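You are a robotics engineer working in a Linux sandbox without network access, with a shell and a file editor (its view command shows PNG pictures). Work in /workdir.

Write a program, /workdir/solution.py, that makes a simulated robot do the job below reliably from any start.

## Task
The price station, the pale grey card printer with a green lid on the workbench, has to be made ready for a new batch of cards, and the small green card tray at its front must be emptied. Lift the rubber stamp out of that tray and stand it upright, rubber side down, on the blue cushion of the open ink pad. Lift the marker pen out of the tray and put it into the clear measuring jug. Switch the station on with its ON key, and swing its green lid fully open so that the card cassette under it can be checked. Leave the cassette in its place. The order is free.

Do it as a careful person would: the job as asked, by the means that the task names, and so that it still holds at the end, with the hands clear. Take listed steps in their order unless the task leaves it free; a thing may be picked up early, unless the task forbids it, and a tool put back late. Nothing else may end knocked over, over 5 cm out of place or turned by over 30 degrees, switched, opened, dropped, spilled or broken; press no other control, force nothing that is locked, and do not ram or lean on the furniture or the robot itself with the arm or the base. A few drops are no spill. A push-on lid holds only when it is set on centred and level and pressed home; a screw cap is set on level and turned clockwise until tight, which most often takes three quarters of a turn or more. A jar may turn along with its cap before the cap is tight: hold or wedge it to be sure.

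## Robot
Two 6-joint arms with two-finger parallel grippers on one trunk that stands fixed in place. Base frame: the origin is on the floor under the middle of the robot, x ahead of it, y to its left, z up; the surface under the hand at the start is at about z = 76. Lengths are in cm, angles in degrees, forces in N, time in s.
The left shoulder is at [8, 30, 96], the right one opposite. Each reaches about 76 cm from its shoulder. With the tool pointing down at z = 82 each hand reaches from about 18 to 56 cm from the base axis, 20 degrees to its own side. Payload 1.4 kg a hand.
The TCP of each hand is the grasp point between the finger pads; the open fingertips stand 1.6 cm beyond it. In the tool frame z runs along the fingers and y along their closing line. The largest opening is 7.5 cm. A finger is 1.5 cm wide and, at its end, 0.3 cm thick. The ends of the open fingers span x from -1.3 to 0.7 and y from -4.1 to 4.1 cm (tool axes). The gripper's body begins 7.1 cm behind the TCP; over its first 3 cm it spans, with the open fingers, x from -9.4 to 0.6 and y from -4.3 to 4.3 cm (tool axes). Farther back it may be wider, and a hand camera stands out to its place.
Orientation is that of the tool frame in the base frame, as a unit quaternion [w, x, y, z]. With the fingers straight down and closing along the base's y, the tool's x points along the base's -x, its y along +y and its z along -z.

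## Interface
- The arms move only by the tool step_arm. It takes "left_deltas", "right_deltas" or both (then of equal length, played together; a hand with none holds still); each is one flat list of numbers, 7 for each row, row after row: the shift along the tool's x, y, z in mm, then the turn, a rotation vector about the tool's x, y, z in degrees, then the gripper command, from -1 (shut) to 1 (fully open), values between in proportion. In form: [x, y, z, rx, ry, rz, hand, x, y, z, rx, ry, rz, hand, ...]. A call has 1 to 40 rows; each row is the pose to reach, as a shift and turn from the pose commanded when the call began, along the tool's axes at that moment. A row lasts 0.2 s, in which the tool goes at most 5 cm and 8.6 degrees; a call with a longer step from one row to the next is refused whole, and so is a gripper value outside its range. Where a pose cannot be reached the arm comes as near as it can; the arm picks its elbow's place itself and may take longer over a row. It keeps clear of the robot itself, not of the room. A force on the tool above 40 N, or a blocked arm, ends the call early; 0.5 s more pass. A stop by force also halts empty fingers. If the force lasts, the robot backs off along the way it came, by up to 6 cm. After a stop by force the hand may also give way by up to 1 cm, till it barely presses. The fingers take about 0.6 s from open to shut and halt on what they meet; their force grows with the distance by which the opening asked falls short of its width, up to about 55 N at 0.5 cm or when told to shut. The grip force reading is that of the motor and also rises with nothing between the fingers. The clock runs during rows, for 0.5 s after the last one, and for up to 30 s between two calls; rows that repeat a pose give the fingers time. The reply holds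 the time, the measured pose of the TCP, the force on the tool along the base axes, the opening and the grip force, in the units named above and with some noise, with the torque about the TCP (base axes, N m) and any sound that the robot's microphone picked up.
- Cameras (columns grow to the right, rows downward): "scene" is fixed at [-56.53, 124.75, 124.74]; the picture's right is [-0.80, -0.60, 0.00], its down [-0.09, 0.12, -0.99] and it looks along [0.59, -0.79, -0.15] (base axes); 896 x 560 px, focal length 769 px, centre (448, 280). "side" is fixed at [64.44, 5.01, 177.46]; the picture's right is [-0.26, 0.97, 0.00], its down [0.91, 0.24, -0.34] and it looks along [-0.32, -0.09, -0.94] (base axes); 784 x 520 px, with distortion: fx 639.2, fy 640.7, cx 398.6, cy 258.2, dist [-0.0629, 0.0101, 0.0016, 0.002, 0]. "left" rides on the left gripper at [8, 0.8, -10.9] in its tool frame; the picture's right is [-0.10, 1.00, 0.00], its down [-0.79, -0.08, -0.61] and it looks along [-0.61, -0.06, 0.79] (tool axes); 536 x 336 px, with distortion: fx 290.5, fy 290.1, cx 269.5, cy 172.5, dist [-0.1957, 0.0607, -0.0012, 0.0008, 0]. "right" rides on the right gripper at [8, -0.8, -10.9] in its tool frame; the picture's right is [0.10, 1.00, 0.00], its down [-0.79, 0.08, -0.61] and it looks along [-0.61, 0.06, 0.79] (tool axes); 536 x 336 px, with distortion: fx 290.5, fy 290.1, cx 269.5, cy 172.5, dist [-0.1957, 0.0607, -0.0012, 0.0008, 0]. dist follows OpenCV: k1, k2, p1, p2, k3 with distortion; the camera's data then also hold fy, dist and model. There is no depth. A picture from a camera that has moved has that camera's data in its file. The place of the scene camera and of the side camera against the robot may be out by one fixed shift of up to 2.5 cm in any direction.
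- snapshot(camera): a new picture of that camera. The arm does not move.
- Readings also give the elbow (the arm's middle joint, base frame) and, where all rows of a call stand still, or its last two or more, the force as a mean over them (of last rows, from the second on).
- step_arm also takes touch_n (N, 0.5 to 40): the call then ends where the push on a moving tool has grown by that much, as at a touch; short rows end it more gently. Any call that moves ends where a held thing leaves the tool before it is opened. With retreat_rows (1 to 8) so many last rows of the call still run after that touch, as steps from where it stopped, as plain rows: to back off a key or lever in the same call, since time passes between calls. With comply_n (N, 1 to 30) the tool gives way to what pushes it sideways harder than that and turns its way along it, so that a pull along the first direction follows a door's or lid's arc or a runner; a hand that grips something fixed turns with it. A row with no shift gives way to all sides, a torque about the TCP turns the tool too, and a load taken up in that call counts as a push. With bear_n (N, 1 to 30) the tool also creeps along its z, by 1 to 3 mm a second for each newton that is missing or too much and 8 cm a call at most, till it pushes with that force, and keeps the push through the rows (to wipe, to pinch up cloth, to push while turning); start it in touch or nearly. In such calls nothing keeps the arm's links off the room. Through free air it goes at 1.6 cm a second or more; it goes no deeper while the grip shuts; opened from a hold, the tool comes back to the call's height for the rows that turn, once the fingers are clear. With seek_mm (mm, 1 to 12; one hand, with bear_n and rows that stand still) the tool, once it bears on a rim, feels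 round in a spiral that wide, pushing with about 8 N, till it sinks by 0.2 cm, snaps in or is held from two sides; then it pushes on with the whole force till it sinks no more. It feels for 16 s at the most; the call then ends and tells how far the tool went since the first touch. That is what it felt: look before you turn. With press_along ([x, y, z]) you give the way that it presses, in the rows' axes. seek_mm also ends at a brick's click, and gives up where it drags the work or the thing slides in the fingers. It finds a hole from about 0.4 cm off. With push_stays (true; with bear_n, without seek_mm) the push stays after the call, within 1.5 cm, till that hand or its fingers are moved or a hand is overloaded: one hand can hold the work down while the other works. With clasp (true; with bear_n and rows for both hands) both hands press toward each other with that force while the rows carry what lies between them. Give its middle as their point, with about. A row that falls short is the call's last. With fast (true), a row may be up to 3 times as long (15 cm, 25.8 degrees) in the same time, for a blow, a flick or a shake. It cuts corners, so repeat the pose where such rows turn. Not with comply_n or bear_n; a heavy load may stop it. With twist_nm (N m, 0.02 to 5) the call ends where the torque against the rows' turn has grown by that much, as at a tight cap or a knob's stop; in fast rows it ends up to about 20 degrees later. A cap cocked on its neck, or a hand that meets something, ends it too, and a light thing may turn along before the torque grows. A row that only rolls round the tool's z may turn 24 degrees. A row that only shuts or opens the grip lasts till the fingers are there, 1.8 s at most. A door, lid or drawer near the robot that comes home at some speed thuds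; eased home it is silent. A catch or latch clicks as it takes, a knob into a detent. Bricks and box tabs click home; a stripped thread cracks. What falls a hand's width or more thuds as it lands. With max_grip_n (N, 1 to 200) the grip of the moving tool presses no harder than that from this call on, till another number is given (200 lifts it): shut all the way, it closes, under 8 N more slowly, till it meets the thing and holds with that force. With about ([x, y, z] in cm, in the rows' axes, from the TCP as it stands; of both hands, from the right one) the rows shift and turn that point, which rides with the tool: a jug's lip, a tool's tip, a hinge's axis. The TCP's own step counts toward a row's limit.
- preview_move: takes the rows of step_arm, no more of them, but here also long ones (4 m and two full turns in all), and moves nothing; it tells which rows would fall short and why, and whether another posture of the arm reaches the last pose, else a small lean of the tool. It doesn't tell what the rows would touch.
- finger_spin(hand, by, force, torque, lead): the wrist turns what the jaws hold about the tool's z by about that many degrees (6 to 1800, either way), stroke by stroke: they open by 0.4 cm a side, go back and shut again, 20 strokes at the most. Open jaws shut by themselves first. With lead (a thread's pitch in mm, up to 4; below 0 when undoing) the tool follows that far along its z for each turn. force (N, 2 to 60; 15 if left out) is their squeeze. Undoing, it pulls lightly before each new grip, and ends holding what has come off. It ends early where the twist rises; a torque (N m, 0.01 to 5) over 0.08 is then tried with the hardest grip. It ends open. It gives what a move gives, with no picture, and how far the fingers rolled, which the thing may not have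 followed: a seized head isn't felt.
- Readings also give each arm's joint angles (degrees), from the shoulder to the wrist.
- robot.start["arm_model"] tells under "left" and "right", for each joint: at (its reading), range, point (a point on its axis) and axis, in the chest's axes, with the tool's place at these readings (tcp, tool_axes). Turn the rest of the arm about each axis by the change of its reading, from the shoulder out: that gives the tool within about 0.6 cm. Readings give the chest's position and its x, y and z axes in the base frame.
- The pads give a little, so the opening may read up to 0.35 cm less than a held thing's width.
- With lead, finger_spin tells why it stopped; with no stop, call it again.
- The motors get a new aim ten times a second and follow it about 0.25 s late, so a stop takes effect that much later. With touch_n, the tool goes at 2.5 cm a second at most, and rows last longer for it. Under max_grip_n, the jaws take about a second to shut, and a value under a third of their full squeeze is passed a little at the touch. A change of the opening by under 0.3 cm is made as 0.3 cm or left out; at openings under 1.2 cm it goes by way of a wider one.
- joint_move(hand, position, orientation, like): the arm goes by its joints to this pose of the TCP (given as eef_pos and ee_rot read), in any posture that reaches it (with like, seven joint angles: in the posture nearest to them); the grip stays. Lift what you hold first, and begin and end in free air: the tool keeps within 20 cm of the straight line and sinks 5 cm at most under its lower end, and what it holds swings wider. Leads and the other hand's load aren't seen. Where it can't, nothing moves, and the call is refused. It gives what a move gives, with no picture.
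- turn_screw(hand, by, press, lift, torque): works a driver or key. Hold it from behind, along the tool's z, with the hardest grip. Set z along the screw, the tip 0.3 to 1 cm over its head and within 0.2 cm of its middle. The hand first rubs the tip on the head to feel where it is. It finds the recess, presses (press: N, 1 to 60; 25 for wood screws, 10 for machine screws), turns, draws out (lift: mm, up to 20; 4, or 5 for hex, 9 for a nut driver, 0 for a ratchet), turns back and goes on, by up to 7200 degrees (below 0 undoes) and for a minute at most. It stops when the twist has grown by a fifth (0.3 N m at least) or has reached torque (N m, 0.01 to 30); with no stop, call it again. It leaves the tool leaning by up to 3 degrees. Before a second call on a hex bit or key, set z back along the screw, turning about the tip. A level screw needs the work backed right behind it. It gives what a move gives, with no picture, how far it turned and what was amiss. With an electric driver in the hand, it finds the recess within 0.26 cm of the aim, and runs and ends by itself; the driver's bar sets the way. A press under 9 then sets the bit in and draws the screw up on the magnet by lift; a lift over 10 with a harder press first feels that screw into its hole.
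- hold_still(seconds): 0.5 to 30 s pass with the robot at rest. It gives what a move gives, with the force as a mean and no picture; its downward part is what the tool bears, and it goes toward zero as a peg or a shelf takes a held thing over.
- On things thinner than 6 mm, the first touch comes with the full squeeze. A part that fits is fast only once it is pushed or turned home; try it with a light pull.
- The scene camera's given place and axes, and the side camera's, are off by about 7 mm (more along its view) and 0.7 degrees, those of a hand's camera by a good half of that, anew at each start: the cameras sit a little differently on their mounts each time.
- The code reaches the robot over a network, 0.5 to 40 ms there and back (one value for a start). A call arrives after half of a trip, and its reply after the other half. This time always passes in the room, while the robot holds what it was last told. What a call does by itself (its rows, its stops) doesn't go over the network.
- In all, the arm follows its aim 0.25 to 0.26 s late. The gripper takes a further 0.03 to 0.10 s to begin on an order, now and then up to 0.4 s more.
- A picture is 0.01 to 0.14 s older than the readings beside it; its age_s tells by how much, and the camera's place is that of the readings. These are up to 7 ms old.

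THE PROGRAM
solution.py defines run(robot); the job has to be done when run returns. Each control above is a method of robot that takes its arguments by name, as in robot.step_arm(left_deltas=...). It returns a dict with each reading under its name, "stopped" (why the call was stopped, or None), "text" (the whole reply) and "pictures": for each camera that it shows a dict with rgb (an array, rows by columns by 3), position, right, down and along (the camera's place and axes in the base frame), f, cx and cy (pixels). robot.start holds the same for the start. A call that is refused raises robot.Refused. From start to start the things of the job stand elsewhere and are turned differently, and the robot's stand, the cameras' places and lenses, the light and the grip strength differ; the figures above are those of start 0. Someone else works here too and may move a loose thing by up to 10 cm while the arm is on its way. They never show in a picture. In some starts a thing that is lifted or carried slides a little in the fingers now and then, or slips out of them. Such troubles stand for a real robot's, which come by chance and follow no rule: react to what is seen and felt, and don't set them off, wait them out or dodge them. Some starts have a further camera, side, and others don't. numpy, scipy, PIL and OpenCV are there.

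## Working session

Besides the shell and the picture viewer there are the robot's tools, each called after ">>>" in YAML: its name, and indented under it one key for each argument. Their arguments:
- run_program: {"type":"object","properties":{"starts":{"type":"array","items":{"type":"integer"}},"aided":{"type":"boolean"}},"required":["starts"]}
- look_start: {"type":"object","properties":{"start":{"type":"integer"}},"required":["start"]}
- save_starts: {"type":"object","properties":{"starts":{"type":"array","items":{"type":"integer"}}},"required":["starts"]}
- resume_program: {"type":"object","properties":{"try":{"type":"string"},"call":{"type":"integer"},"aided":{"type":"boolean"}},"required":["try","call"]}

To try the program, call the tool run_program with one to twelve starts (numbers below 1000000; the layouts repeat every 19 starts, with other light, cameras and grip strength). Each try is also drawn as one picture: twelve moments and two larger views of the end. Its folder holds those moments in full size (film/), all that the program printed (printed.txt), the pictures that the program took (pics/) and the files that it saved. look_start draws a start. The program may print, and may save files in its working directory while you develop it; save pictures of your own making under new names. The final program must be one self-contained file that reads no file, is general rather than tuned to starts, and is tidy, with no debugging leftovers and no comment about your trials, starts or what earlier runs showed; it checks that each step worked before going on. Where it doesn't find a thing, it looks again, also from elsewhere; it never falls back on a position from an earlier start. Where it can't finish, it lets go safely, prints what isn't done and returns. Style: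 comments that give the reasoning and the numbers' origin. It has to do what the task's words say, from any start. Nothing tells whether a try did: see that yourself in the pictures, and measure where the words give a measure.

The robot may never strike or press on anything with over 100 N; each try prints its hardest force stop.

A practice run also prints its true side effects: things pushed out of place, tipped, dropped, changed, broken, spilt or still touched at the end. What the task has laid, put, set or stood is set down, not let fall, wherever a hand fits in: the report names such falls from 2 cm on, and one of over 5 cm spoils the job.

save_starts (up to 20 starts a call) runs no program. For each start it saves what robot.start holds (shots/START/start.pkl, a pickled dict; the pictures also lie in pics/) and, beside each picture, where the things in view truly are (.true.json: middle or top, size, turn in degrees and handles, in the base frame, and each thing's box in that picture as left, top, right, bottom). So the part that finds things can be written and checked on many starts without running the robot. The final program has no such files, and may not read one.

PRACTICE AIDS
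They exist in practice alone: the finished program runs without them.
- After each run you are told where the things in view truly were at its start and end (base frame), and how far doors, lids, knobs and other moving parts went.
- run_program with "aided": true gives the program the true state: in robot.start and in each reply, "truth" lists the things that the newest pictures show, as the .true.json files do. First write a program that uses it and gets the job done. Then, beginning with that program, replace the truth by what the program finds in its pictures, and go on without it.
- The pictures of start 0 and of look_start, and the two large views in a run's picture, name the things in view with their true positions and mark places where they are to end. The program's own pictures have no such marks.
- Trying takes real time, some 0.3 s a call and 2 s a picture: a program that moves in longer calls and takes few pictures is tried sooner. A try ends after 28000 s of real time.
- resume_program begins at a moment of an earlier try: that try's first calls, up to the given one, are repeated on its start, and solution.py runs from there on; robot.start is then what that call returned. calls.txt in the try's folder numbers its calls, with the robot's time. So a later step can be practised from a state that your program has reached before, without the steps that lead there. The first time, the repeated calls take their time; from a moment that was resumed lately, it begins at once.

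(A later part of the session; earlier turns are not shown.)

```bash
cd /workdir; cat src/60_steps.py
```

```text
# --------------------------------------------------------------------------------------------------
# The job
# --------------------------------------------------------------------------------------------------
class Job(Mover):

    def __init__(self, robot):
        super().__init__(robot)
        self.presses = 0

    def stamp_goals(self):
        """On the cushion's middle and along it; a turn of 10 degrees still leaves 1 cm on either side."""
        finals = [(self.where[PAD] @ Pose(R=rot(Z, flip + yaw)), abs(yaw) / 100)
                  for flip in (0, 180) for yaw in (-10, 0, 10)]
        return [Goal(final.moved(3 * Z), final, cost) for final, cost in finals]

    def pen_goals(self):
        """Either end on the jug's floor, leaning away from the hand so that it sinks against the far wall."""
        # A pen that leans toward the hand has to be let go from a gap over the floor, which costs more.
        leanings = [(20, 0, 0), (12, 0, 0.05), (4, 0, 0.1), (-5, 1, 0.4), (-12, 2, 0.55)]  # slant, gap, cost
        goals = []
        for heading, upper, (slant, gap, cost) in itertools.product(range(-75, 91, 15), (1, -1), leanings):
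            jug, sine = Pose.level(*self.where[JUG].p, heading), np.sin(np.radians(slant))
            # The foot is set back so that the hand, 11.5 cm up the pen, is 1.5 cm past the jug's axis.
            foot = (np.clip(1.5 - 11.5 * sine, -2.4, 2.4), 0, JUG.floor + PEN.radius * abs(sine) + gap)
            over = PEN.standing((0, 0, JUG.height + 2.5), slant - 15, upper)
            goals.append(Goal(jug @ over, jug @ PEN.standing(foot, slant, upper), cost))
        return goals

    # ---------------------------------------------------------------------------------- the station
    @property
    def operator(self):
        """The arm that works the station."""
        return self.nearer_arm(self.station.p)

    def note_station(self, view):
        """Take the station's pose from a close view, which cancels what is left of the arm's errors."""
        parts = FRONT if self.lid_angle else STATION
        seen = fit(view, parts, self.station, (0.7, 0.7, 0.7, 1, 1, 1.5), pivot=self.station @ DECK)
        pose = seen.pose if seen.share > 0.7 else self.sight_station(self.operator, view)
        if pose is None:
            raise Mishap("the price station does not look as it did")
        self.station = Pose(pose(DECK.p) - DECK.p, rot(Z, pose.yaw))

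    def easiest(self, ways):
        """The first of some ways (tool poses in the station's frame) with room in the joints and round the hand."""
        things = [obstacle for thing, pose in self.where.items() for obstacle in thing.obstacles(pose)]

        def ease(way):
            chain, tools = self.operator.chain, [self.station @ tool for tool in way]
            clouds = chain.cloud(tools, hand_points(4.5))
            joints, room = chain.solve(tools)[1].min(), clearance(clouds, things, TABLE).min()
            return min(joints / 30, room / 2, 1) - 0.5 * self.near_handle(clouds).max()
        return max(ways, key=ease)

    def over_key(self):
        """Bring the shut fingers over the ON key; gives their pose on it, in the station's frame."""
        keys = [Pose.pinned(fingertip(tilt), ON_KEY, pointing(tilt, yaw))
                for tilt in (25, 35, 45) for yaw in (10, 25, -10)]
        key, over = self.easiest([(key, key.moved(3 * Z)) for key in keys])
        self.make_way(self.operator)
        self.travel(self.operator, self.station @ over)
        if not self.operator.emptied:
            self.operator.set_opening(0)
        return key

    def switched_on(self):
        """The dark display shows bright cyan letters when the station is on; they cover a quarter of it."""
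        self.over_key()
        view = self.view(self.operator)
        self.note_station(view)
        screen = self.station(SCREEN)
        red, _, blue = view.colours(view.project(screen))[view.shows(screen)].T
        return ((blue > 4 * np.median(blue)) & (blue > 1.5 * red)).mean() > 0.1

    def press_key(self):
        """The key toggles, and a bounce counts twice.  So touch it gently, then press and let go briskly."""
        arm, key = self.operator, self.station @ self.over_key()
        force = min(9 + 3 * (self.presses // 2), 18)  # the arm counts as blocked from about 20 N on
        self.presses += 1
        arm.settle(key.moved(2.5 * Z), within=0.3)
        touching, clear = arm.chain.solve([key, key.moved(3 * Z)])[0]
        pressing = touching + arm.strained(-force * Z) - arm.angles
        arm.follow(arm.sweep([touching], 0.3)[1:] + [pressing, pressing, touching, clear], pace=3)

    def lid_is_open(self):
        """Fit the lid's outline about its hinge; that is good to about 3 degrees."""
        for view in self.views_of(self.station((5, 0, 15)), [(30, 25, 0), (28, 20, -45)]):
            self.note_station(view)
            hinge = self.station @ Pose(HINGE)
            seen = best(fit(view, LID, self.station @ lid(angle), (0.2, 0.2, 0.2, 0.3, 6, 0.3), pivot=hinge)
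                        for angle in range(0, 97, 8))
            if seen.share > 0.55:
                return turn_of(self.station.R.T @ seen.pose.R)[1] > LID_STOP - 5
        return False

    def raise_lid(self):
        """Prise the lid off its catch by opening the fingers under its tab, then push it round to its stop.

        A pull that frees the catch would drag the station along; the fingers' force stays within it.
        """
        def way(R):
            """The shut fingertips before the labels, just over them, and then under the lid as it swings."""
            places = [(-1.5, 0, 15), (0, 0, 13.6), *(lid(angle)(LID_INSIDE) for angle in np.linspace(17, LID_STOP, 10))]
            return [Pose.pinned(TIPS, np.array(place), R) for place in places]

        def advance(x, most):
            """A step toward where the fingertips are so far along the station; gives how far they went."""
            start = station.inverse(arm.pose(TIPS))[0]
            arm.slide(arm.pose.moved(min(x - start, most) * station.R @ X), pace=0.5)
            return station.inverse(arm.pose(TIPS))[0] - start

        arm = self.operator
        before, over_deck, *swing = self.easiest([way(pointing(tilt, yaw, roll))
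                                                  for tilt in (70, 62) for yaw in (0, 10, -10) for roll in (90, -90)])
        self.make_way(arm)
        arm.set_opening(0)
        self.travel(arm, self.station @ before)
        self.note_station(self.view(arm))
        station, self.lid_angle = self.station, LID_STOP
        try:
            arm.settle(station @ over_deck, within=0.25)
            arm.slide(station @ over_deck.moved(-1.8 * Z), pace=0.5)  # aiming under the deck keeps them down on it
            advance(2.4, 3)  # under the tab, and short of the lid's rim
            upward = arm.pose.R[:, 1] * np.sign(arm.pose.R[2, 1])
            for opening in (1.5, 3, 4.5):  # the hand rises by half of that, so the lower finger stays on the deck
                arm.grip = 2 * opening / FULL_OPENING - 1
                arm.follow(arm.chain.solve([arm.pose.moved(0.75 * upward)])[0], max_grip_n=200)
            if arm.opening < 3:
                raise Mishap("the lid's catch did not give")
            arm.slide(arm.pose.moved(0.8 * Z))  # stop bearing down, or the shut fingers would sink behind the rim
            arm.set_opening(0)  # the lid stays at about 28 degrees, held by its hinge's friction
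            arm.settle(station @ swing[0], within=0.3)
            arm.follow(arm.chain.solve([station @ tool for tool in swing[1:]])[0])
            # The soft arm trails by the hinge's drag, so step on until the lid gives no more.
            # A step against the stop adds 1 N, and it takes about 10 N to slide the station.
            for _ in range(8):
                if advance(lid(LID_STOP + 8)(LID_INSIDE)[0], 0.5) < 0.15:
                    break
        finally:
            arm.slide(arm.pose.moved(-9 * station.R @ X))

    # ---------------------------------------------------------------------------------- the whole
    def achieve(self, done, act, tries):
        """Act until a look shows that a step is done."""
        for left in range(tries, -1, -1):
            try:
                self.free_hands()
                if done():
                    return
                if left:
                    act()
            except Mishap as trouble:
                print(f"Looking again: {trouble}.")
        raise Unfinished(f"{tries} tries did not bring it about")

    def work(self):
        """Do the steps, and give those that are not done, each with its reason."""
        def moving(thing, target, goals):
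            """A thing may need two lifts, and each slip costs one or two more."""
            return lambda: self.arrived(thing, target), lambda: self.carry(thing, target, goals), 12

        pen = ("put the pen into the jug", *moving(PEN, JUG, self.pen_goals))
        stamp = ("stand the stamp on the ink pad", *moving(STAMP, PAD, self.stamp_goals))
        key = ("switch the station on", self.switched_on, self.press_key, 10)
        cover = ("open the lid", self.lid_is_open, self.raise_lid, 4)
        self.calibrate()
        self.hints = {PEN: self.station(TRAY), STAMP: self.station(TRAY)}
        for thing in (STAMP, PAD):  # they are in the way of the pen
            with contextlib.suppress(Unfinished):
                self.find(thing)
        undone = {}
        # The key comes before the lid, which hides the display.  The loose things get a second look at the end.
        for name, *step in (pen, stamp, key, cover, pen, stamp):
            try:
                self.achieve(*step)
                undone.pop(name, None)
            except Unfinished as reason:
                undone[name] = reason
        return undone

    def leave(self):
        """Set down what is still held, and draw both hands back."""
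        with contextlib.suppress(Unfinished):
            self.achieve(lambda: True, None, 2)
        for arm in self.arms:
            with contextlib.suppress(Mishap):
                self.park(arm)


def run(robot):
    job = Job(robot)
    try:
        undone = job.work()
    except Exception as reason:  # whatever it is, the hands still have to let go and draw back
        undone = {"do the job": reason}
    job.leave()
    for name, reason in undone.items():
        print(f"Not done: could not {name}, because {reason}.")
    if not undone:
        print("Done: the pen is in the jug, the stamp is on the ink pad, the station is on and its lid is open.")
```

```bash
cd /workdir; cat src/10_geom.py src/20_vision.py
```

```text
"""Make the price station ready: stamp onto the ink pad, pen into the jug, ON key, lid open.

Lengths are in cm, angles in degrees, forces in N.  Everything is found with the hand cameras by
fitting a thing's known outline to a picture.  The same fits calibrate the robot at the start: the
fingers show how each camera sits on its mount, and the station shows each arm's joint errors.
"""
import contextlib
import copy
import itertools
from collections import namedtuple

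import cv2
import numpy as np
from scipy.optimize import least_squares
from scipy.spatial.transform import Rotation

# --------------------------------------------------------------------------------------------------
# Geometry
# --------------------------------------------------------------------------------------------------
X, Y, Z = np.eye(3)
TABLE = 76.0  # height of the workbench, from the robot's description


def rot(axis, degrees):
    """Matrix of a turn about a unit axis."""
    x, y, z = axis
    cross = np.array([[0, -z, y], [z, 0, -x], [-y, x, 0]])
    angle = np.radians(degrees)
    return np.eye(3) + np.sin(angle) * cross + (1 - np.cos(angle)) * cross @ cross


def turn(vector):
    """Matrix of a rotation vector given in degrees."""
    return cv2.Rodrigues(np.radians(np.asarray(vector, float)))[0]


def turn_of(matrix):
    """Rotation vector, in degrees, of a matrix."""
    return Rotation.from_matrix(matrix).as_rotvec(degrees=True)


def upright(matrix):
    """The true rotation nearest to axes that were given with rounded figures."""
    return Rotation.from_matrix(matrix).as_matrix()


def norm(vector):
    return np.linalg.norm(vector, axis=-1)


def bearing(vector):
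    """Direction of a vector seen from above."""
    return np.degrees(np.arctan2(vector[1], vector[0]))


def pointing(tilt, yaw=0.0, roll=0.0):
    """Tool axes: fingers down, rolled, then tilted up by `tilt` toward the direction `yaw`."""
    return rot(Z, yaw) @ rot(Y, -tilt) @ rot(Z, roll) @ np.diag([-1.0, 1.0, -1.0])


class Pose:
    """A place p and axes R.  `pose @ other` chains two poses, `pose(points)` carries points."""

    def __init__(self, p=(0, 0, 0), R=np.eye(3)):
        self.p, self.R = np.array(p, float), np.array(R, float)

    @staticmethod
    def level(x, y, z, yaw):
        return Pose((x, y, z), rot(Z, yaw))

    @staticmethod
    def pinned(point, place, R):
        """The pose with axes R that brings its own `point` to `place`."""
        return Pose(place - R @ np.asarray(point, float), R)

    def __matmul__(self, other):
        return Pose(self(other.p), self.R @ other.R)

    def __call__(self, points):
        return np.asarray(points, float) @ self.R.T + self.p

    @property
    def inverse(self):
        return Pose(-self.p @ self.R, self.R.T)

    @property
    def yaw(self):
        return bearing(self.R[:, 0])

    def moved(self, shift, rotation=(0, 0, 0)):
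        """Shifted, and turned about its own origin, along the outer frame's axes."""
        return Pose(self.p + shift, turn(rotation) @ self.R)

    def gap_to(self, other):
        """Shift and rotation vector, in the outer frame, that lead to another pose."""
        return other.p - self.p, turn_of(other.R @ self.R.T)

    def toward(self, other, share):
        shift, rotation = self.gap_to(other)
        return self.moved(share * shift, share * rotation)


def lean(pose):
    """How far a pose's z axis is from upright."""
    return np.degrees(np.arccos(np.clip(pose.R[2, 2], -1, 1)))


def box(x0, x1, y0, y1, z0, z1):
    """Corners of a box."""
    return np.array(list(itertools.product((x0, x1), (y0, y1), (z0, z1))), float)


def lathe(*profile, at=(0, 0, 0), along=Z, sides=24):
    """Points of a round body, from (distance along its axis, radius) pairs."""
    first = X if along[2] else Y
    angles = np.linspace(0, 2 * np.pi, sides, endpoint=False)[:, None]
    circle = np.cos(angles) * first + np.sin(angles) * np.cross(along, first)
    return np.vstack([at + height * along + radius * circle for height, radius in profile])


# --------------------------------------------------------------------------------------------------
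# Seeing: outlines of known shapes are fitted to the edges in a picture
# --------------------------------------------------------------------------------------------------
# A shade weighs the relative changes of red, green and blue.  A step in it across an outline then
# does not depend on the exposure or on the colour cast.
DARK = (-0.3, -0.5, -0.2)
WHITE = (0.0, 0.0, 1.0)  # wood, green plastic and red all reflect little blue
RED = (1.0, -1.0, 0.0)
WARM = (1.0, 0.0, -1.0)
COOL = (-1.0, 0.0, 1.0)
GREEN = (-0.7, 1.0, -0.3)
BLUE = (-0.5, 0.0, 1.0)  # sets blue off from black as well as from wood

# A thing is a list of convex parts, each with the shade in which it exceeds its surroundings and
# the least step in that shade that counts as its edge.
Part = namedtuple("Part", "points shade step")
Outline = namedtuple("Outline", "points tangents weights steps")
Fit = namedtuple("Fit", "pose share length")  # how much of the visible outline was found, and how many cm
SPACING = 0.3  # between the points of an outline


class View:
    """A picture with the pose of its camera (x to the right, y down, z along the view)."""

    def __init__(self, picture, camera, bench=1.0):
        self.camera = camera
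        self.focal = np.array([picture["f"], picture.get("fy", picture["f"])])
        self.centre = np.array([picture["cx"], picture["cy"]])
        self.dist = np.array(picture.get("dist", [0.0] * 5), float)
        rgb = cv2.GaussianBlur(picture["rgb"].astype(np.float32), (0, 0), 0.7)
        # The added tenth of the mean keeps the grain of black areas from turning into colour.
        self.rgb = ((rgb + 0.1 * rgb.mean() + 1) / bench).astype(np.float32)
        self.clear = np.ones(rgb.shape[:2], np.uint8)

    def project(self, points):
        """Pixels of points, by OpenCV's lens model, which only holds near the picture."""
        local = self.camera.inverse(points)
        x, y = np.moveaxis(np.clip(local[..., :2] / np.maximum(local[..., 2:], 1), -1.5, 1.5), -1, 0)
        k1, k2, p1, p2, k3 = self.dist
        r = x * x + y * y
        gain = 1 + r * (k1 + r * (k2 + r * k3))
        bent = (x * gain + 2 * p1 * x * y + p2 * (r + 2 * x * x), y * gain + p1 * (r + 2 * y * y) + 2 * p2 * x * y)
        return np.stack(bent, -1) * self.focal + self.centre

    def onto(self, pixel, height):
        """Where a pixel's ray meets a level plane, or None if it does not point down to it."""
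        flat = cv2.undistortPoints(((pixel - self.centre) / self.focal)[None, None], np.eye(3), self.dist)
        ray = self.camera.R @ np.append(flat, 1)
        return self.camera.p + ray * (height - self.camera.p[2]) / ray[2] if ray[2] < -0.2 else None

    def hide(self, points, margin=4):
        """Leave out what lies behind a convex body, and `margin` pixels round it."""
        hull = cv2.convexHull(self.project(points).round().astype(np.int32))
        cv2.fillConvexPoly(self.clear, hull, 0)
        cv2.polylines(self.clear, [hull], True, 0, 2 * margin)

    def only(self, mask):
        """A copy that leaves out all but the inside of a mask."""
        other = copy.copy(self)
        other.clear = self.clear & cv2.erode(mask.astype(np.uint8), np.ones((5, 5)))
        return other

    def shows(self, points):
        u, v = np.moveaxis(self.project(points).round().astype(int), -1, 0)
        rows, columns = self.clear.shape
        inside = (u > 2) & (u < columns - 3) & (v > 2) & (v < rows - 3) & (self.camera.inverse(points)[..., 2] > 3)
        return inside & (self.clear[v.clip(0, rows - 1), u.clip(0, columns - 1)] > 0)

    def colours(self, pixels):
        """Colours at a two-dimensional array of pixels."""
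        return cv2.remap(self.rgb, pixels.astype(np.float32), None, cv2.INTER_LINEAR, borderMode=cv2.BORDER_REPLICATE)

    def blobs(self, test):
        """Middles of the largest patches whose log colours pass test(red, green, blue)."""
        mask = cv2.morphologyEx(test(*cv2.split(np.log(self.rgb))) * self.clear, cv2.MORPH_OPEN, np.ones((2, 2)))
        mask = cv2.morphologyEx(mask, cv2.MORPH_CLOSE, np.ones((5, 5)))
        _, _, stats, middles = cv2.connectedComponentsWithStats(mask)
        areas = stats[1:, cv2.CC_STAT_AREA]
        return [middles[1 + i] for i in np.argsort(-areas)[:12] if areas[i] >= 30]

    def outline(self, parts, pose, spacing=SPACING):
        """Points every `spacing` cm along the parts' outlines, less those that another part covers."""
        def flat(points):
            local = self.camera.inverse(pose(points))
            return local[:, :2] / np.maximum(local[:, 2:], 1)

        rings = [part.points[cv2.convexHull(flat(part.points).astype(np.float32), returnPoints=False).ravel()]
                 for part in parts]
        polygons = [flat(ring) for ring in rings]
        ranges = [norm(pose(part.points.mean(0)) - self.camera.p) for part in parts]
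        pieces = []
        for i, (part, ring) in enumerate(zip(parts, rings)):
            sides = np.roll(ring, -1, 0) - ring
            lengths = norm(sides) + 1e-9
            ends = np.cumsum(lengths)
            along = np.arange(spacing / 2, ends[-1], spacing)
            side = np.searchsorted(ends, along)
            tangents = sides[side] / lengths[side, None]
            points = ring[side] + tangents * (along - ends[side] + lengths[side])[:, None]
            spots, keep = flat(points), np.ones(len(points), bool)
            for j, polygon in enumerate(polygons):
                if j != i and (ranges[j] < ranges[i] or parts[j].shade == part.shade):
                    way, to_spot = np.roll(polygon, -1, 0) - polygon, spots[:, None] - polygon
                    keep &= (way[:, 0] * to_spot[..., 1] - way[:, 1] * to_spot[..., 0]).min(1) < 0
            count = keep.sum()
            pieces.append((points[keep], tangents[keep], np.tile(part.shade, (count, 1)), np.full(count, part.step)))
        return Outline(*map(np.concatenate, zip(*pieces)))

    def inward(self, outline, pose):
        """The outline's pixels, and unit vectors from them into the part."""
        pixels = self.project(pose(outline.points))
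        way = self.project(pose(outline.points + 0.01 * outline.tangents)) - pixels
        return pixels, way[:, ::-1] * (-1, 1) / (norm(way)[:, None] + 1e-9)

    def edges(self, parts, pose, reach):
        """The best edge within `reach` pixels across each visible outline point.

        Gives the points, the edges' pixels, the normals and whether an edge was there at all.
        """
        outline = self.outline(parts, pose)
        outline = Outline(*(field[self.shows(pose(outline.points))] for field in outline))
        pixels, normals = self.inward(outline, pose)
        if not len(pixels):
            return outline.points, pixels, normals, np.zeros(0, bool)
        offsets = np.arange(-reach - 2, reach + 2.1, 0.5)
        line = pixels[:, None] + offsets[:, None] * normals[:, None]
        beside = normals[:, None, ::-1] * (1, -1)
        colours = sum(self.colours(line + k * beside) for k in (-1, 0, 1)) / 3
        profile = np.einsum("nkc,nc->nk", colours, outline.weights / colours.mean(1))
        rise = profile[:, 6:] - profile[:, :-6]  # over 3 pixels, about the width of the blur
        before, here, after = rise[:, :-2], rise[:, 1:-1], rise[:, 2:]
        offsets = offsets[4:-4]
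        peak = (here >= before) & (here > after) & (here > outline.steps[:, None])
        best = (peak * here * np.exp(-0.5 * (offsets / reach) ** 2)).argmax(1)
        pick = np.arange(len(best)), best
        fine = 0.25 * (before - after)[pick] / np.minimum((before - 2 * here + after)[pick], -1e-6)
        return outline.points, pixels + (offsets[best] + fine.clip(-0.5, 0.5))[:, None] * normals, normals, peak[pick]

    def contrast(self, parts, pose, shifts, depth):
        """For each shift of a thing: how well the shades `depth` cm inside and outside of it agree."""
        outline = self.outline(parts, pose, spacing=0.7)
        points = pose(outline.points) + shifts[:, None]
        across = self.inward(outline, pose)[1] * depth * self.focal[0] / norm(pose.p - self.camera.p)
        pixels, shown = self.project(points), self.shows(points)
        ratios = self.colours(pixels + across) / self.colours(pixels - across)
        rise = np.einsum("snc,nc->sn", np.log(ratios), outline.weights)
        return ((rise / (2 * outline.steps)).clip(-1, 1) * shown).mean(1)


def fit(view, parts, guess, slack, reach=10, pivot=None):
    """Pull a thing's outline onto the edges in a view, searching ever less far.

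    `slack` is how far the guess may be off: cm along x, y, z and degrees about them.  These are the
    axes of `pivot`, or else the base's axes at the thing's origin.
    """
    def placed(change):
        return pivot @ Pose(change[:3], turn(change[3:])) @ pivot.inverse @ guess

    def misses(change):
        return ((view.project(placed(change)(points)) - pixels) * normals).sum(1)[there]

    pivot = pivot or Pose(guess.p)
    change, stiffness = np.zeros(6), np.diag(1 / np.square(slack))
    for reach in np.geomspace(reach, 2, 9).round():
        points, pixels, normals, there = view.edges(parts, placed(change), reach)
        miss, width = misses(change), max(0.6, reach / 4)
        slopes = np.stack([(misses(change + 0.01 * unit) - miss) / 0.01 for unit in np.eye(6)], 1)
        step = np.zeros(6)
        for _ in range(6):  # Cauchy weights, so that other things' edges do not pull
            weighted = slopes.T / (width ** 2 + (miss + slopes @ step) ** 2) / 4
            step = -np.linalg.solve(weighted @ slopes + stiffness, weighted @ miss + stiffness @ change)
        change = change + step
    hits = (abs(misses(change)) < 1.2).sum()
    return Fit(placed(change), hits / max(len(points), 1), SPACING * hits)


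def best(fits):
    return max(fits, key=lambda seen: seen.share ** 2 * seen.length)


def search(view, parts, guesses, slack, spread=0.7, depth=0.5):
    """Fit the most promising of many guesses, each tried up to `spread` cm to all sides."""
    line = np.arange(-spread, spread + 0.01, 1.4 * depth)
    shifts = np.array(list(itertools.product(line, line, [0])))
    ranked = []
    for guess in guesses:
        scores = view.contrast(parts, guess, shifts, depth)
        ranked.append((scores.max(), guess.moved(shifts[scores.argmax()])))
    ranked.sort(key=lambda entry: -entry[0])
    return [fit(view, parts, guess, slack) for _, guess in ranked[:6]]
```

```bash
cd /workdir; cat src/25_shapes.py; cat src/40_world.py
```

```text
# --------------------------------------------------------------------------------------------------
# Shapes, as measured on the things themselves
# --------------------------------------------------------------------------------------------------
TIPS = (0.07, 0, 1.6)  # the middle of the shut fingers' end, in the tool's frame
CAMERA = np.array([8, 0, -10.9])  # the hand's camera, likewise
WRIST = np.array([-4.4, 0, -16.63])  # where the last two joints' axes meet, likewise
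# The wrist's two motors, from that point: x out along the last axis but one, z toward the forearm.
MOTORS = np.vstack([lathe((5, 3.3), (9.3, 3.3), along=X, sides=6), box(5, 9.3, -2, 2, 4, 4),
                    box(-3.5, 3.5, -4.5, 4.5, 5, 10.5)])


def finger(side, opening):
    """A finger's corners in the tool's frame, as four cross-sections from tip to root; side is +1 or -1."""
    sections = [(1.6, -0.5, 0.28), (-1.09, -2.54, 0.76), (-3.5, -4.37, 1.76), (-5.5, -5.9, 2.6)]  # z, back, thickness
    corners = np.array([[(back, 0, z), (0.65, 0, z), (0.65, thickness, z)] for z, back, thickness in sections])
    return (corners + Y * opening / 2) * (1, side, 1)


def fingertip(tilt):
    """The lowest corner of the fingertips of a hand tilted by so much."""
    return np.array([0.65 if tilt >= 0 else -0.5, 0, 1.6])


def hand_points(opening):
    """Points on the hand's surface, in the tool's frame: fingers, body, camera and shaft."""
    fingers = [np.linspace(near, far, 3, endpoint=False).reshape(-1, 3)
               for side in (1, -1) for near, far in itertools.pairwise(finger(side, opening)[:, ::2])]
    # The fingers' carriages stand 1.5 cm out from the body's face, which is 7.1 cm behind the TCP.
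    body = list(itertools.product((-9.4, -4.4, 0.6), (-5.5, -2, 2, 5.5), (-5.6,)))
    camera = box(6.6, 10.4, -2.3, 2.3, -13.3, -9.7)
    shaft = lathe((-12, 3.5), (-18, 3.5), at=(-4.4, 0, 0), sides=6)
    return np.vstack([*fingers, body, camera, [(3.5, 0, -12)], shaft])


# The station's origin is on the bench under the middle between its keys; x runs to its back.
STATION = [
    Part(box(-1.75, 1.2, 0.15, 4.27, 12.68, 12.68), DARK, 0.1),  # green ON label
    Part(box(-1.75, 1.2, -4.27, -0.15, 12.68, 12.68), DARK, 0.1),  # red PRINT label
    Part(lathe((12.65, 1.3), at=(0, 6, 0)), DARK, 0.1),  # ON key
    Part(lathe((12.65, 1.3), at=(0, -6, 0)), DARK, 0.1),  # PRINT key
    Part(box(-9.54, -2.2, -6.13, 6.13, 2.08, 3.07), DARK, 0.1),  # tray
    Part(box(2.88, 11.5, -6.9, 6.9, 13.45, 13.85), DARK, 0.1),  # lid
    Part(box(12.53, 12.53, -7.12, 7.12, 14.27, 17.96), DARK, 0.1),  # display
]
FRONT = STATION[:5]  # what looks the same when the lid is up
DECK = Pose(12.6 * Z)
ON_LABEL, ON_KEY = (-0.3, 2.2, 12.68), np.array([0, 6, 12.65])
TRAY, TRAY_FLOOR = (-7, 0, 4), 2.4
SCREEN = np.stack(np.meshgrid(12.53, np.linspace(-6, 6, 80), np.linspace(14.7, 17.5, 20)), -1)[:, 0]
LID = [Part(box(2.76, 11.85, -7, 7, 13.6, 13.62), GREEN, 0.1)]  # its inside, which shows when it is up
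HINGE, LID_STOP = np.array([11.6, 0, 13.7]), 92
LID_INSIDE = (4.7, 0, 13.35)  # where the lid is pushed: 1.8 cm behind its edge, so that the fingers cannot slip over it


def lid(angle):
    """The pose of the lid in the station's frame."""
    return Pose.pinned(HINGE, HINGE, rot(Y, angle))


class Thing:
    """A loose thing: how it looks, how it may rest, and how much room it takes."""
    name = ""
    parts = []
    rests = []  # poses in which it can lie on a plane at height 0
    spot = (0, 0, 0)  # the point behind the middle of its coloured patch
    turns = ()  # the turns about the vertical that are worth trying
    twins = [Pose()]  # the turns after which it looks the same
    slack = (1, 1, 0.5, 1, 1, 8)  # as for fit(): what is left of an arm's errors, and the steps between guesses
    spread = 0.7  # how far a guess may be from the thing
    share, length = 0.65, 14  # a sighting needs this share of the visible outline, and so many cm of it
    distance = 26  # from which a camera sees it well

    @property
    def points(self):
        return np.vstack([part.points for part in self.parts])

    @property
    def corners(self):
        """A few points that span it, for the question of where it has room."""
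        low, high = self.points.min(0), self.points.max(0)
        return np.array(list(itertools.product(*np.linspace(low, high, 3).T)))

    def guesses(self, view, ground, fallen):
        """Poses at the view's patches of the thing's colour; ground(place) is the height that bears it there."""
        for pixel, rest, height in itertools.product(view.blobs(self.colour), self.rests, (0, Pad.top, TRAY_FLOOR)):
            place = view.onto(pixel, TABLE + height + rest(self.spot)[2])
            if place is not None and (ground(place) == height or fallen and ground(place) is not None):
                yield from (Pose.pinned(self.spot, place, rot(Z, yaw) @ rest.R) for yaw in self.turns)

    def plain(self, pose):
        """The usual one among the poses that look alike."""
        return pose

    def telling(self, view):
        """The part of a view in which the thing's outline can be told."""
        return view

    def believes(self, seen, view):
        """Far off, an outline is so few pixels that other things fit it too."""
        near = norm(seen.pose.p - view.camera.p) < 2 * self.distance
        return near and seen.share >= self.share and seen.length >= self.length


class Pen(Thing):
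    """Its origin is its middle; x runs to its cap."""
    name = "marker pen"
    radius, end = 0.85, 6.75
    width, opening = 2 * radius, 4.5
    parts = [Part(lathe((2.0, 0.92), (end, 0.75), along=X), RED, 0.25),  # cap
             Part(lathe((-6.0, 0.84), (1.85, 0.84), along=X), WHITE, 0.1),  # barrel
             Part(lathe((-end, 0.81), (-6.0, 0.81), along=X), RED, 0.25)]  # end plug
    veiled = [part._replace(step=0.05) for part in parts]  # as it looks through the jug's milky wall
    rests, spot, turns = [Pose(radius * Z)], (4.3, 0, 0), range(0, 360, 6)

    @staticmethod
    def colour(red, green, blue):
        return (red - green > 0.55) & (blue - green > -0.1)

    def plain(self, pose):
        """Rolled so that its y is level."""
        return Pose(pose.p, rot(Z, pose.yaw) @ rot(Y, -np.degrees(np.arcsin(pose.R[2, 0]))))

    def standing(self, foot, slant, upper):
        """On one end, leaning toward x; the cap is on top if `upper` is 1, and below if it is -1."""
        return Pose.pinned(-upper * self.end * X, np.array(foot), rot(Y, slant - 90) @ rot(Z, 90 - 90 * upper))

    def obstacles(self, pose):
        return [block(pose, -self.end, self.end, -1, 1, -1, 1)]

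    def grips(self, pose):
        """Across the barrel, with the lower corner of the fingertips 0.7 cm under its axis.

        Only a hand that holds one end, and leans toward the other, can stand it on the jug's floor.
        """
        stances = [(5, -33, 0), (5, -26, 0.1), (-3, 20, 0.05), (-3, 35, 0.1), (0, 15, 0), (0, 0, 0), (3, 10, 0.1)]
        return [(Pose.pinned(fingertip(tilt), (facing * along, 0, -0.7), pointing(tilt, 90 - 90 * facing)), cost)
                for facing in (1, -1) for along, tilt, cost in stances]


class Stamp(Thing):
    """Its origin is the middle of its rubber; x runs along its block and z up its handle."""
    name = "rubber stamp"
    knob = 6.22  # the height of its middle
    width, opening = 3.1, 6.5
    latitudes = np.linspace(-1.5, 1.5, 13)
    parts = [Part(points, WARM, 0.08) for points in (
        np.vstack([box(-3.15, 3.15, -1.15, 1.15, 0.45, 1.65), box(-2.85, 2.85, -1.45, 1.45, 0.45, 1.65)]),  # block
        lathe((1.65, 1.1), (3.5, 0.62)),  # the neck, which narrows
        lathe((3.5, 0.62), (5.6, 1.38)),  # and widens again
        lathe(*zip(knob + 1.53 * np.sin(latitudes), 1.55 * np.cos(latitudes))))]
    rests = [Pose(), Pose(1.5 * Z, rot(X, 90)), Pose(3.4 * Z, rot(Y, 108))]  # upright, on a side, on an end
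    spot, turns, spread = (0, 0, 3.3), range(0, 360, 15), 2.1  # its patch may be the knob or the block alone
    twins = [Pose(), Pose(R=rot(Z, 180))]

    @staticmethod
    def colour(red, green, blue):
        return (red - blue > 0.2) & (red - green < 0.45) & (red - green > 0.06) & (red - blue < 0.9)

    def obstacles(self, pose):
        return [block(pose, -3.2, 3.2, -1.6, 1.6, 0, 2), block(pose, -1.5, 1.5, -1.5, 1.5, 0, 7.8)]

    def grips(self, pose):
        """By the knob: from any side if it stands, and across the handle, clear of the bench, if it lies."""
        if lean(pose) < 45:
            return [(Pose.pinned((-0.5, 0, 0.1), self.knob * Z, pointing(tilt, yaw)), abs(tilt - 22) / 200)
                    for tilt in (8, 20, 32, 44) for yaw in range(0, 360, 12)]
        under_knob, handle = pose(self.knob * Z) - 1.2 * Z, bearing(pose.R[:, 2])
        return [(pose.inverse @ Pose.pinned(fingertip(tilt), under_knob, pointing(tilt, handle + way + askew)),
                 abs(askew) / 200)
                for tilt in (-32, -20, 0, 20, 35, 44) for way in (0, 180) for askew in (-30, -15, 0, 15, 30)
                if tilt >= 0 or way == 0]  # or else the fingers' broad backs would close on the block


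class Pad(Thing):
    """Its origin is the middle of its cushion's top; x runs along the cushion."""
    name = "ink pad"
    top = 1.4
    parts = [Part(box(-4.95, 4.95, -3.08, 3.08, 0, 0), BLUE, 0.3)]
    rests, turns = [Pose(top * Z)], range(0, 180, 10)

    @staticmethod
    def colour(red, green, blue):
        return (blue - red > 0.7) & (blue - green > 0.4)

    def guesses(self, view, ground, fallen):
        return super().guesses(view, lambda place: None if ground(place) is None else 0, fallen)

    def obstacles(self, pose):
        return [block(pose, -5.6, 5.6, -3.7, 3.7, -self.top, 0.2)]

    @staticmethod
    def has(stamp):
        """Whether a stamp, posed in the pad's frame, stands with all its rubber on the cushion."""
        return lean(stamp) < 10 and (abs(stamp(box(-2.9, 2.9, -1.3, 1.3, 0, 0))[:, :2]) < (4.95, 3.08)).all()


class Jug(Thing):
    """Its origin is on the bench under its axis.  Its wall is milky, so paler than the wood behind."""
    name = "measuring jug"
    height, floor = 14.5, 0.7
    parts = [Part(lathe((0, 5.0), (height, 6.0), sides=36), COOL, 0.04)]
    slack = (1.5, 1.5, 0.1, 0.3, 0.3, 0.1)
    share, length, spread = 0.55, 20, 3.5
    spot, distance = (0, 0, 5), 34

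    def telling(self, view):
        """Only wood shows it: leave out what is far from the wood's colour or brightness."""
        red, green, blue = cv2.split(cv2.blur(np.log(view.rgb), (3, 3)))
        plain = (blue - red > -0.2) & (blue - red < 0.45) & (abs(red + blue - 2 * green) < 0.2)
        light = green - np.median(green[(abs(blue - red) < 0.1) & (view.clear > 0)])
        return view.only(plain & (abs(light) < 0.5))

    def guesses(self, view, ground, fallen):
        """It has no colour of its own, so every place within reach is tried."""
        places = [np.array([x, y, TABLE]) for x in range(24, 81, 7) for y in range(-25, 60, 7)]
        return [Pose(place) for place in places if view.shows(place + Z) and ground(place) is not None]

    def obstacles(self, pose):
        return [tube(pose.p, 5.2, 6.3, TABLE + self.height)]

    def handle(self, pose):
        """The clear handle cannot be seen well, so this is the whole ring that it may be in."""
        return tube(pose.p, 6, 10.2, TABLE + self.height - 1)

    def pens(self, pose):
        """Poses in which a pen leans on the wall, whose inside is 4.8 cm from the axis there, less its radius."""
        slants = {back: np.degrees(np.arcsin((back + 4.8) / (2 * Pen.end))) for back in (0, 2, 4)}
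        return [pose @ Pose(R=rot(Z, heading)) @ PEN.standing((-back, 0, self.floor + 0.4), slant, upper)
                for heading in range(0, 360, 15) for back, slant in slants.items() for upper in (1, -1)]

    def has(self, pen):
        """Whether a pen, posed in the jug's frame, is inside; one lying on the bench is less steep."""
        return norm(pen.p[:2]) < 4.5 and pen.p[2] < 9 and abs(pen.R[2, 0]) > 0.5


PEN, STAMP, PAD, JUG = Pen(), Stamp(), Pad(), Jug()


# --------------------------------------------------------------------------------------------------
# The bench: what stands where, and how a hand gets about without touching it
# --------------------------------------------------------------------------------------------------
STRAY = 1.5  # how far the soft arm may end from its aim after a long move


class Unfinished(Exception):
    """A step cannot be completed; the text says why."""


class Stuck(Mishap):
    """The robot would not take an arm as far as asked."""


def block(pose, x0, x1, y0, y1, z0, z1):
    """An obstacle, as the function that gives points' distances from it."""
    middle, half = np.array([x0 + x1, y0 + y1, z0 + z1]) / 2, np.array([x1 - x0, y1 - y0, z1 - z0]) / 2

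    def distance(points):
        beyond = abs(pose.inverse(points) - middle) - half
        return norm(beyond.clip(0)) + beyond.max(-1).clip(max=0)
    return distance


def tube(centre, inner, outer, top):
    """An upright tube that ends at the height `top`."""
    def distance(points):
        beside = abs(norm(points[..., :2] - centre[:2]) - (inner + outer) / 2) - (outer - inner) / 2
        above = points[..., 2] - top
        return np.hypot(beside.clip(0), above.clip(0)) + np.maximum(beside, above).clip(max=0)
    return distance


def anywhere(height):
    """An obstacle for a thing of some height that may stand anywhere on the bench."""
    return block(Pose(), 15, 100, -60, 60, 0, TABLE + height)


def clearance(clouds, obstacles, floor=0):
    """For each cloud of points, how near it comes to an obstacle or to the height `floor`."""
    return np.min([(clouds[..., 2] - floor).min(1), *(distance(clouds).min(1) for distance in obstacles)], 0)


class Bench:
    """The things' last seen poses, and the two arms that move among them."""

    def __init__(self, robot):
        self.left, self.right = self.arms = Arm(robot, "left"), Arm(robot, "right")
        self.station = None
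        self.lid_angle = 0
        self.where = {}
        # The robot's own plate, post and shoulders, as obstacles.
        self.trunk = [block(Pose(), -12, 15, -47, 47, 80, 87.5), tube(np.zeros(3), -9, 9, 200),
                      *(tube(arm.chain.points[0], -5, 5, 100) for arm in self.arms)]

    def other(self, arm):
        return self.left if arm is self.right else self.right

    def ground(self, place):
        """The height above the bench of what a thing at this place rests on; None where nothing can be."""
        x, y, _ = self.station.inverse(place)
        reached = min(norm((place - arm.chain.points[0])[:2]) for arm in self.arms) < 76
        if not reached or place[0] < 14 or (x > -2 and abs(y) < 9):
            return None
        if -9.6 < x < -2 and abs(y) < 6.2:
            return TRAY_FLOOR
        on_pad = PAD in self.where and (abs(self.where[PAD].inverse(place)[:2]) < (5.5, 3.6)).all()
        return PAD.top if on_pad else 0

    def obstacles(self, but=()):
        """Everything that stands still, `but` for the things that the hand is to touch."""
        found = list(self.trunk)
        if self.station is None:
            return found + [anywhere(19)]  # as tall as the station
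        # The tray counts as lower than it is, since fingertips have to go into it.
        found += [block(self.station, -9.6, 0, -6.2, 6.2, 0, 1.9), block(self.station, -2.4, 18, -9.2, 9.2, 0, 12.8),
                  block(self.station, 1.2, 18, -9.2, 9.2, 0, 14.7), block(self.station, 12, 18, -9.2, 9.2, 0, 18.6),
                  block(self.station @ lid(self.lid_angle), 1.2, 11.6, -7, 7, 13.4, 14.7)]
        for thing, pose in self.where.items():
            if thing not in but:
                found += thing.obstacles(pose)
        return found

    def maybe_jug(self):
        """An obstacle for where the jug's handle may be, or the whole jug as long as it has not been seen."""
        return JUG.handle(self.where[JUG]) if JUG in self.where else anywhere(JUG.height)

    def free_room(self, arm, tools):
        """For each tool pose, how far an arm's hand and load keep from anything that may be there."""
        return clearance(arm.chain.cloud(tools, arm.points), [*self.obstacles(), self.maybe_jug()], TABLE + 0.5)

    def elbow_room(self, arm, postures):
        """For each posture, the distance to the other arm beyond the 12 cm at which the robot halts both."""
        other = self.other(arm)
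        return norm(arm.chain.skeletons(postures)[:, :, None] - other.chain.skeletons(other.angles)).min((1, 2)) - 12

    def way(self, arm, goal):
        """The lowest of a few ways to a pose that keeps 3 cm from everything, as postures."""
        here = arm.pose
        start, end = arm.angles, arm.chain.solve([goal])[0][0]
        ways = [[end]]
        for lift in (5 * Z, 3 * Z - 5 * X, 10 * Z, 10 * Z - 5 * X, 16 * Z):  # up, or also back from the station
            over_start, over_end = arm.chain.solve([here.moved(lift), goal.moved(lift)])[0]
            ways += [[over_start, end], [over_end, end], [over_start, over_end, end]]
        # Leaning back from the shoulder lifts the hand and draws it in; turning there alone gets it past the other arm.
        ways += [[start - back, end - back, end] for back in np.outer((15, 30), (0, 1, 0, 0, 0, 0))]
        ways += [[np.append(end[0], start[1:]), end], [np.append(start[0], end[1:]), end]]

        def shortfall(way):
            postures = arm.sweep(way, 1.5)
            room = self.free_room(arm, arm.chain.poses(postures))
            ramp = 0.3 * np.arange(len(room))  # the ends may lie nearer than that, so the need grows from them
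            return sum(max(0, (np.minimum(np.minimum(gap[0] + ramp, gap[-1] + ramp[::-1]) - 0.3, 3) - gap).max())
                       for gap in (room, self.elbow_room(arm, postures)))

        return min(ways, key=shortfall)

    def travel(self, arm, goal):
        """Take the hand to a pose.  A joint's limit may cut a move short, so it is taken up again."""
        for _ in range(3):
            way = self.way(arm, goal)
            arm.follow(way, pace=2.0 if arm.load else 3.0)
            if norm(arm.pose.p - arm.chain.poses(way[-1])[0].p) < 3.5:
                return
        raise Stuck(f"the {arm.hand} arm does not get where it should")

    def view(self, arm):
        """A view from an arm's camera, less what the other hand and the hands' loads hide."""
        view = arm.view()
        view.hide(self.other(arm).pose(hand_points(self.other(arm).opening)))
        for holder in self.arms:
            for part in holder.load.thing.parts if holder.load else ():
                view.hide((holder.pose @ holder.load.grip.inverse)(part.points), margin=8)
        return view

    def look(self, arm, target, distance=30, tilt=15, swing=0):
        """Point an arm's camera at a place, as near to the wished stance as it can, and take a view.

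        `swing` turns the line of sight about the place, from the one that starts at the arm's base.
        The place is put 24 degrees off the fingers' direction, in the picture's unhidden upper half,
        and 10 cm to one side if there is a load in the middle.
        """
        heading, sight = bearing(target - arm.chain.points[0]) + swing, rot(Y, -24) @ Z
        changes = np.array(list(itertools.product((0, 5, 10, 16, 24), range(-20, 31, 10), range(-45, 46, 15),
                                                  (-10, 10) if arm.load else (0,))))
        tools = [Pose.pinned(CAMERA + (distance + farther) * sight + aside * Y, target,
                             pointing(tilt + up, heading + round_))
                 for farther, up, round_, aside in changes]
        postures, joint_room = arm.chain.solve(tools)
        room = np.minimum(self.free_room(arm, tools), self.elbow_room(arm, postures))
        ease = np.minimum(np.minimum(joint_room / 8, room / 3), 1)
        sights = np.array([np.linspace(tool(CAMERA), target, 12) for tool in tools])
        ease -= 0.5 * (1 - clearance(sights, self.trunk) / 5).clip(0, 1)  # the trunk would hide some of the place
        choice = np.argmax(ease - norm(changes[:, :3] / (100, 200, 300)))
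        if room[choice] > STRAY:  # or else the view is taken from where the hand is
            with contextlib.suppress(Stuck):  # and one from nearly there may do as well
                self.travel(arm, tools[choice])
        return self.view(arm)

    # ---------------------------------------------------------------------------------- calibration
    def sight_station(self, arm, view):
        """The station's pose in a view, allowing for an arm that still points some degrees wrong."""
        guesses, tool = [] if self.station is None else [self.station], arm.pose.p
        for pixel in view.blobs(lambda red, green, blue: (green - red > 0.4) & (green > blue)):
            label = view.onto(pixel, TABLE + ON_LABEL[2])
            if label is None:
                continue
            for error in itertools.product((-4, 0, 4), (-4, 0, 4), (0,)):
                place = view.onto(pixel, (tool + turn(error) @ (label - tool))[2])
                guesses += [Pose.pinned(ON_LABEL, place, turn(error) @ rot(Z, yaw)) for yaw in range(-45, 46, 5)]
        parts, length = (FRONT, 40) if self.lid_angle else (STATION, 70)  # half of the whole outline
        fits = search(view, parts, guesses, slack=(2, 2, 2, 5, 5, 8))
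        fits = [seen for seen in fits if seen.share > 0.7 and seen.length > length]
        return max(fits, key=lambda seen: seen.share).pose if fits else None

    def adjust(self, sightings):
        """Find the joint errors under which all sightings show one level station in one place."""
        def misses(unknown):
            station = Pose.level(*unknown[12:])
            terms = [unknown[:12] / np.tile((1, 3, 3, 3, 1, 3), 2), [(unknown[14] - TABLE) / 0.3]]
            for arm, readings, seen in sightings:
                read, true = arm.chain.poses([readings, readings + unknown[:12].reshape(2, 6)[self.arms.index(arm)]])
                shift, rotation = (true @ seen @ DECK).gap_to(station @ DECK)  # the fits are surest about the deck
                miss = np.append(shift / 0.15, rotation / 0.4)
                size = miss @ miss / 6 + 1e-9
                terms.append(miss * np.sqrt(np.log1p(size) / size))  # Cauchy's loss, so that one bad fit cannot rule
                terms.append((true.p - read.p) / 1.2)  # the fingertips are off by mm only
            return np.concatenate(terms)

        arm, readings, seen = sightings[0]
        first = arm.chain.poses(readings)[0] @ seen
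        solution = least_squares(misses, [*np.zeros(12), *first.p, first.yaw]).x
        for arm, errors in zip(self.arms, solution[:12].reshape(2, 6)):
            arm.errors = errors
            arm.chain.allow_for(errors)
        self.station = Pose.level(*solution[12:])

    def calibrate(self):
        """Calibrate both cameras and both arms, and find the station on the way."""
        pictures = {arm: [arm.reply["pictures"][arm.hand]] for arm in self.arms}
        for arm in self.arms:
            # Straight up first: the fingers begin low, perhaps even within the jug.
            arm.slide(Pose((*arm.pose.p[:2], TABLE + 24), arm.pose.R), pace=2)
            pictures[arm].append(arm.picture())
        sightings = []
        for arm in (self.right, self.left):
            inward = -np.sign(arm.chain.points[0][1])
            self.travel(arm, Pose((32, -14 * inward, TABLE + 25), pointing(3, 55 * inward)))  # over the bench
            arm.calibrate_camera([*pictures[arm], arm.picture()])
            # Until the station is found, the views go along the bench half a picture apart, from the middle outward.
            count, places = 0, itertools.cycle([(55, y) for y in (-12, 12, -36, 36)])
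            for stance in [(36, 20, 0), (32, 20, -30 * inward), (26, 35, -15 * inward), (38, 10, 15 * inward),
                           (30, 25, 0), (34, 30, -20 * inward), (32, 15, -10 * inward)]:
                target = np.array([*next(places), TABLE + 8]) if self.station is None else self.station((-3, 0, 8))
                seen = self.sight_station(arm, self.look(arm, target, *stance))
                if seen is not None:
                    sightings.append((arm, arm.readings, arm.pose.inverse @ seen))
                    self.adjust(sightings)
                    count += 1
                if count == 3:
                    break
            if not count:
                raise Unfinished(f"the {arm.hand} hand's camera did not find the price station")
            self.park(arm)

    def park(self, arm):
        """Swing an arm out to its own side, high over the bench and out of the other's way."""
        shoulder = arm.chain.points[0]
        outward = 55 * np.sign(shoulder[1])
        parked = Pose((*(shoulder + 30 * rot(Z, outward) @ X)[:2], TABLE + 27), pointing(25, outward))
        if norm(arm.pose.p - parked.p) > 5:
            self.travel(arm, parked)
```

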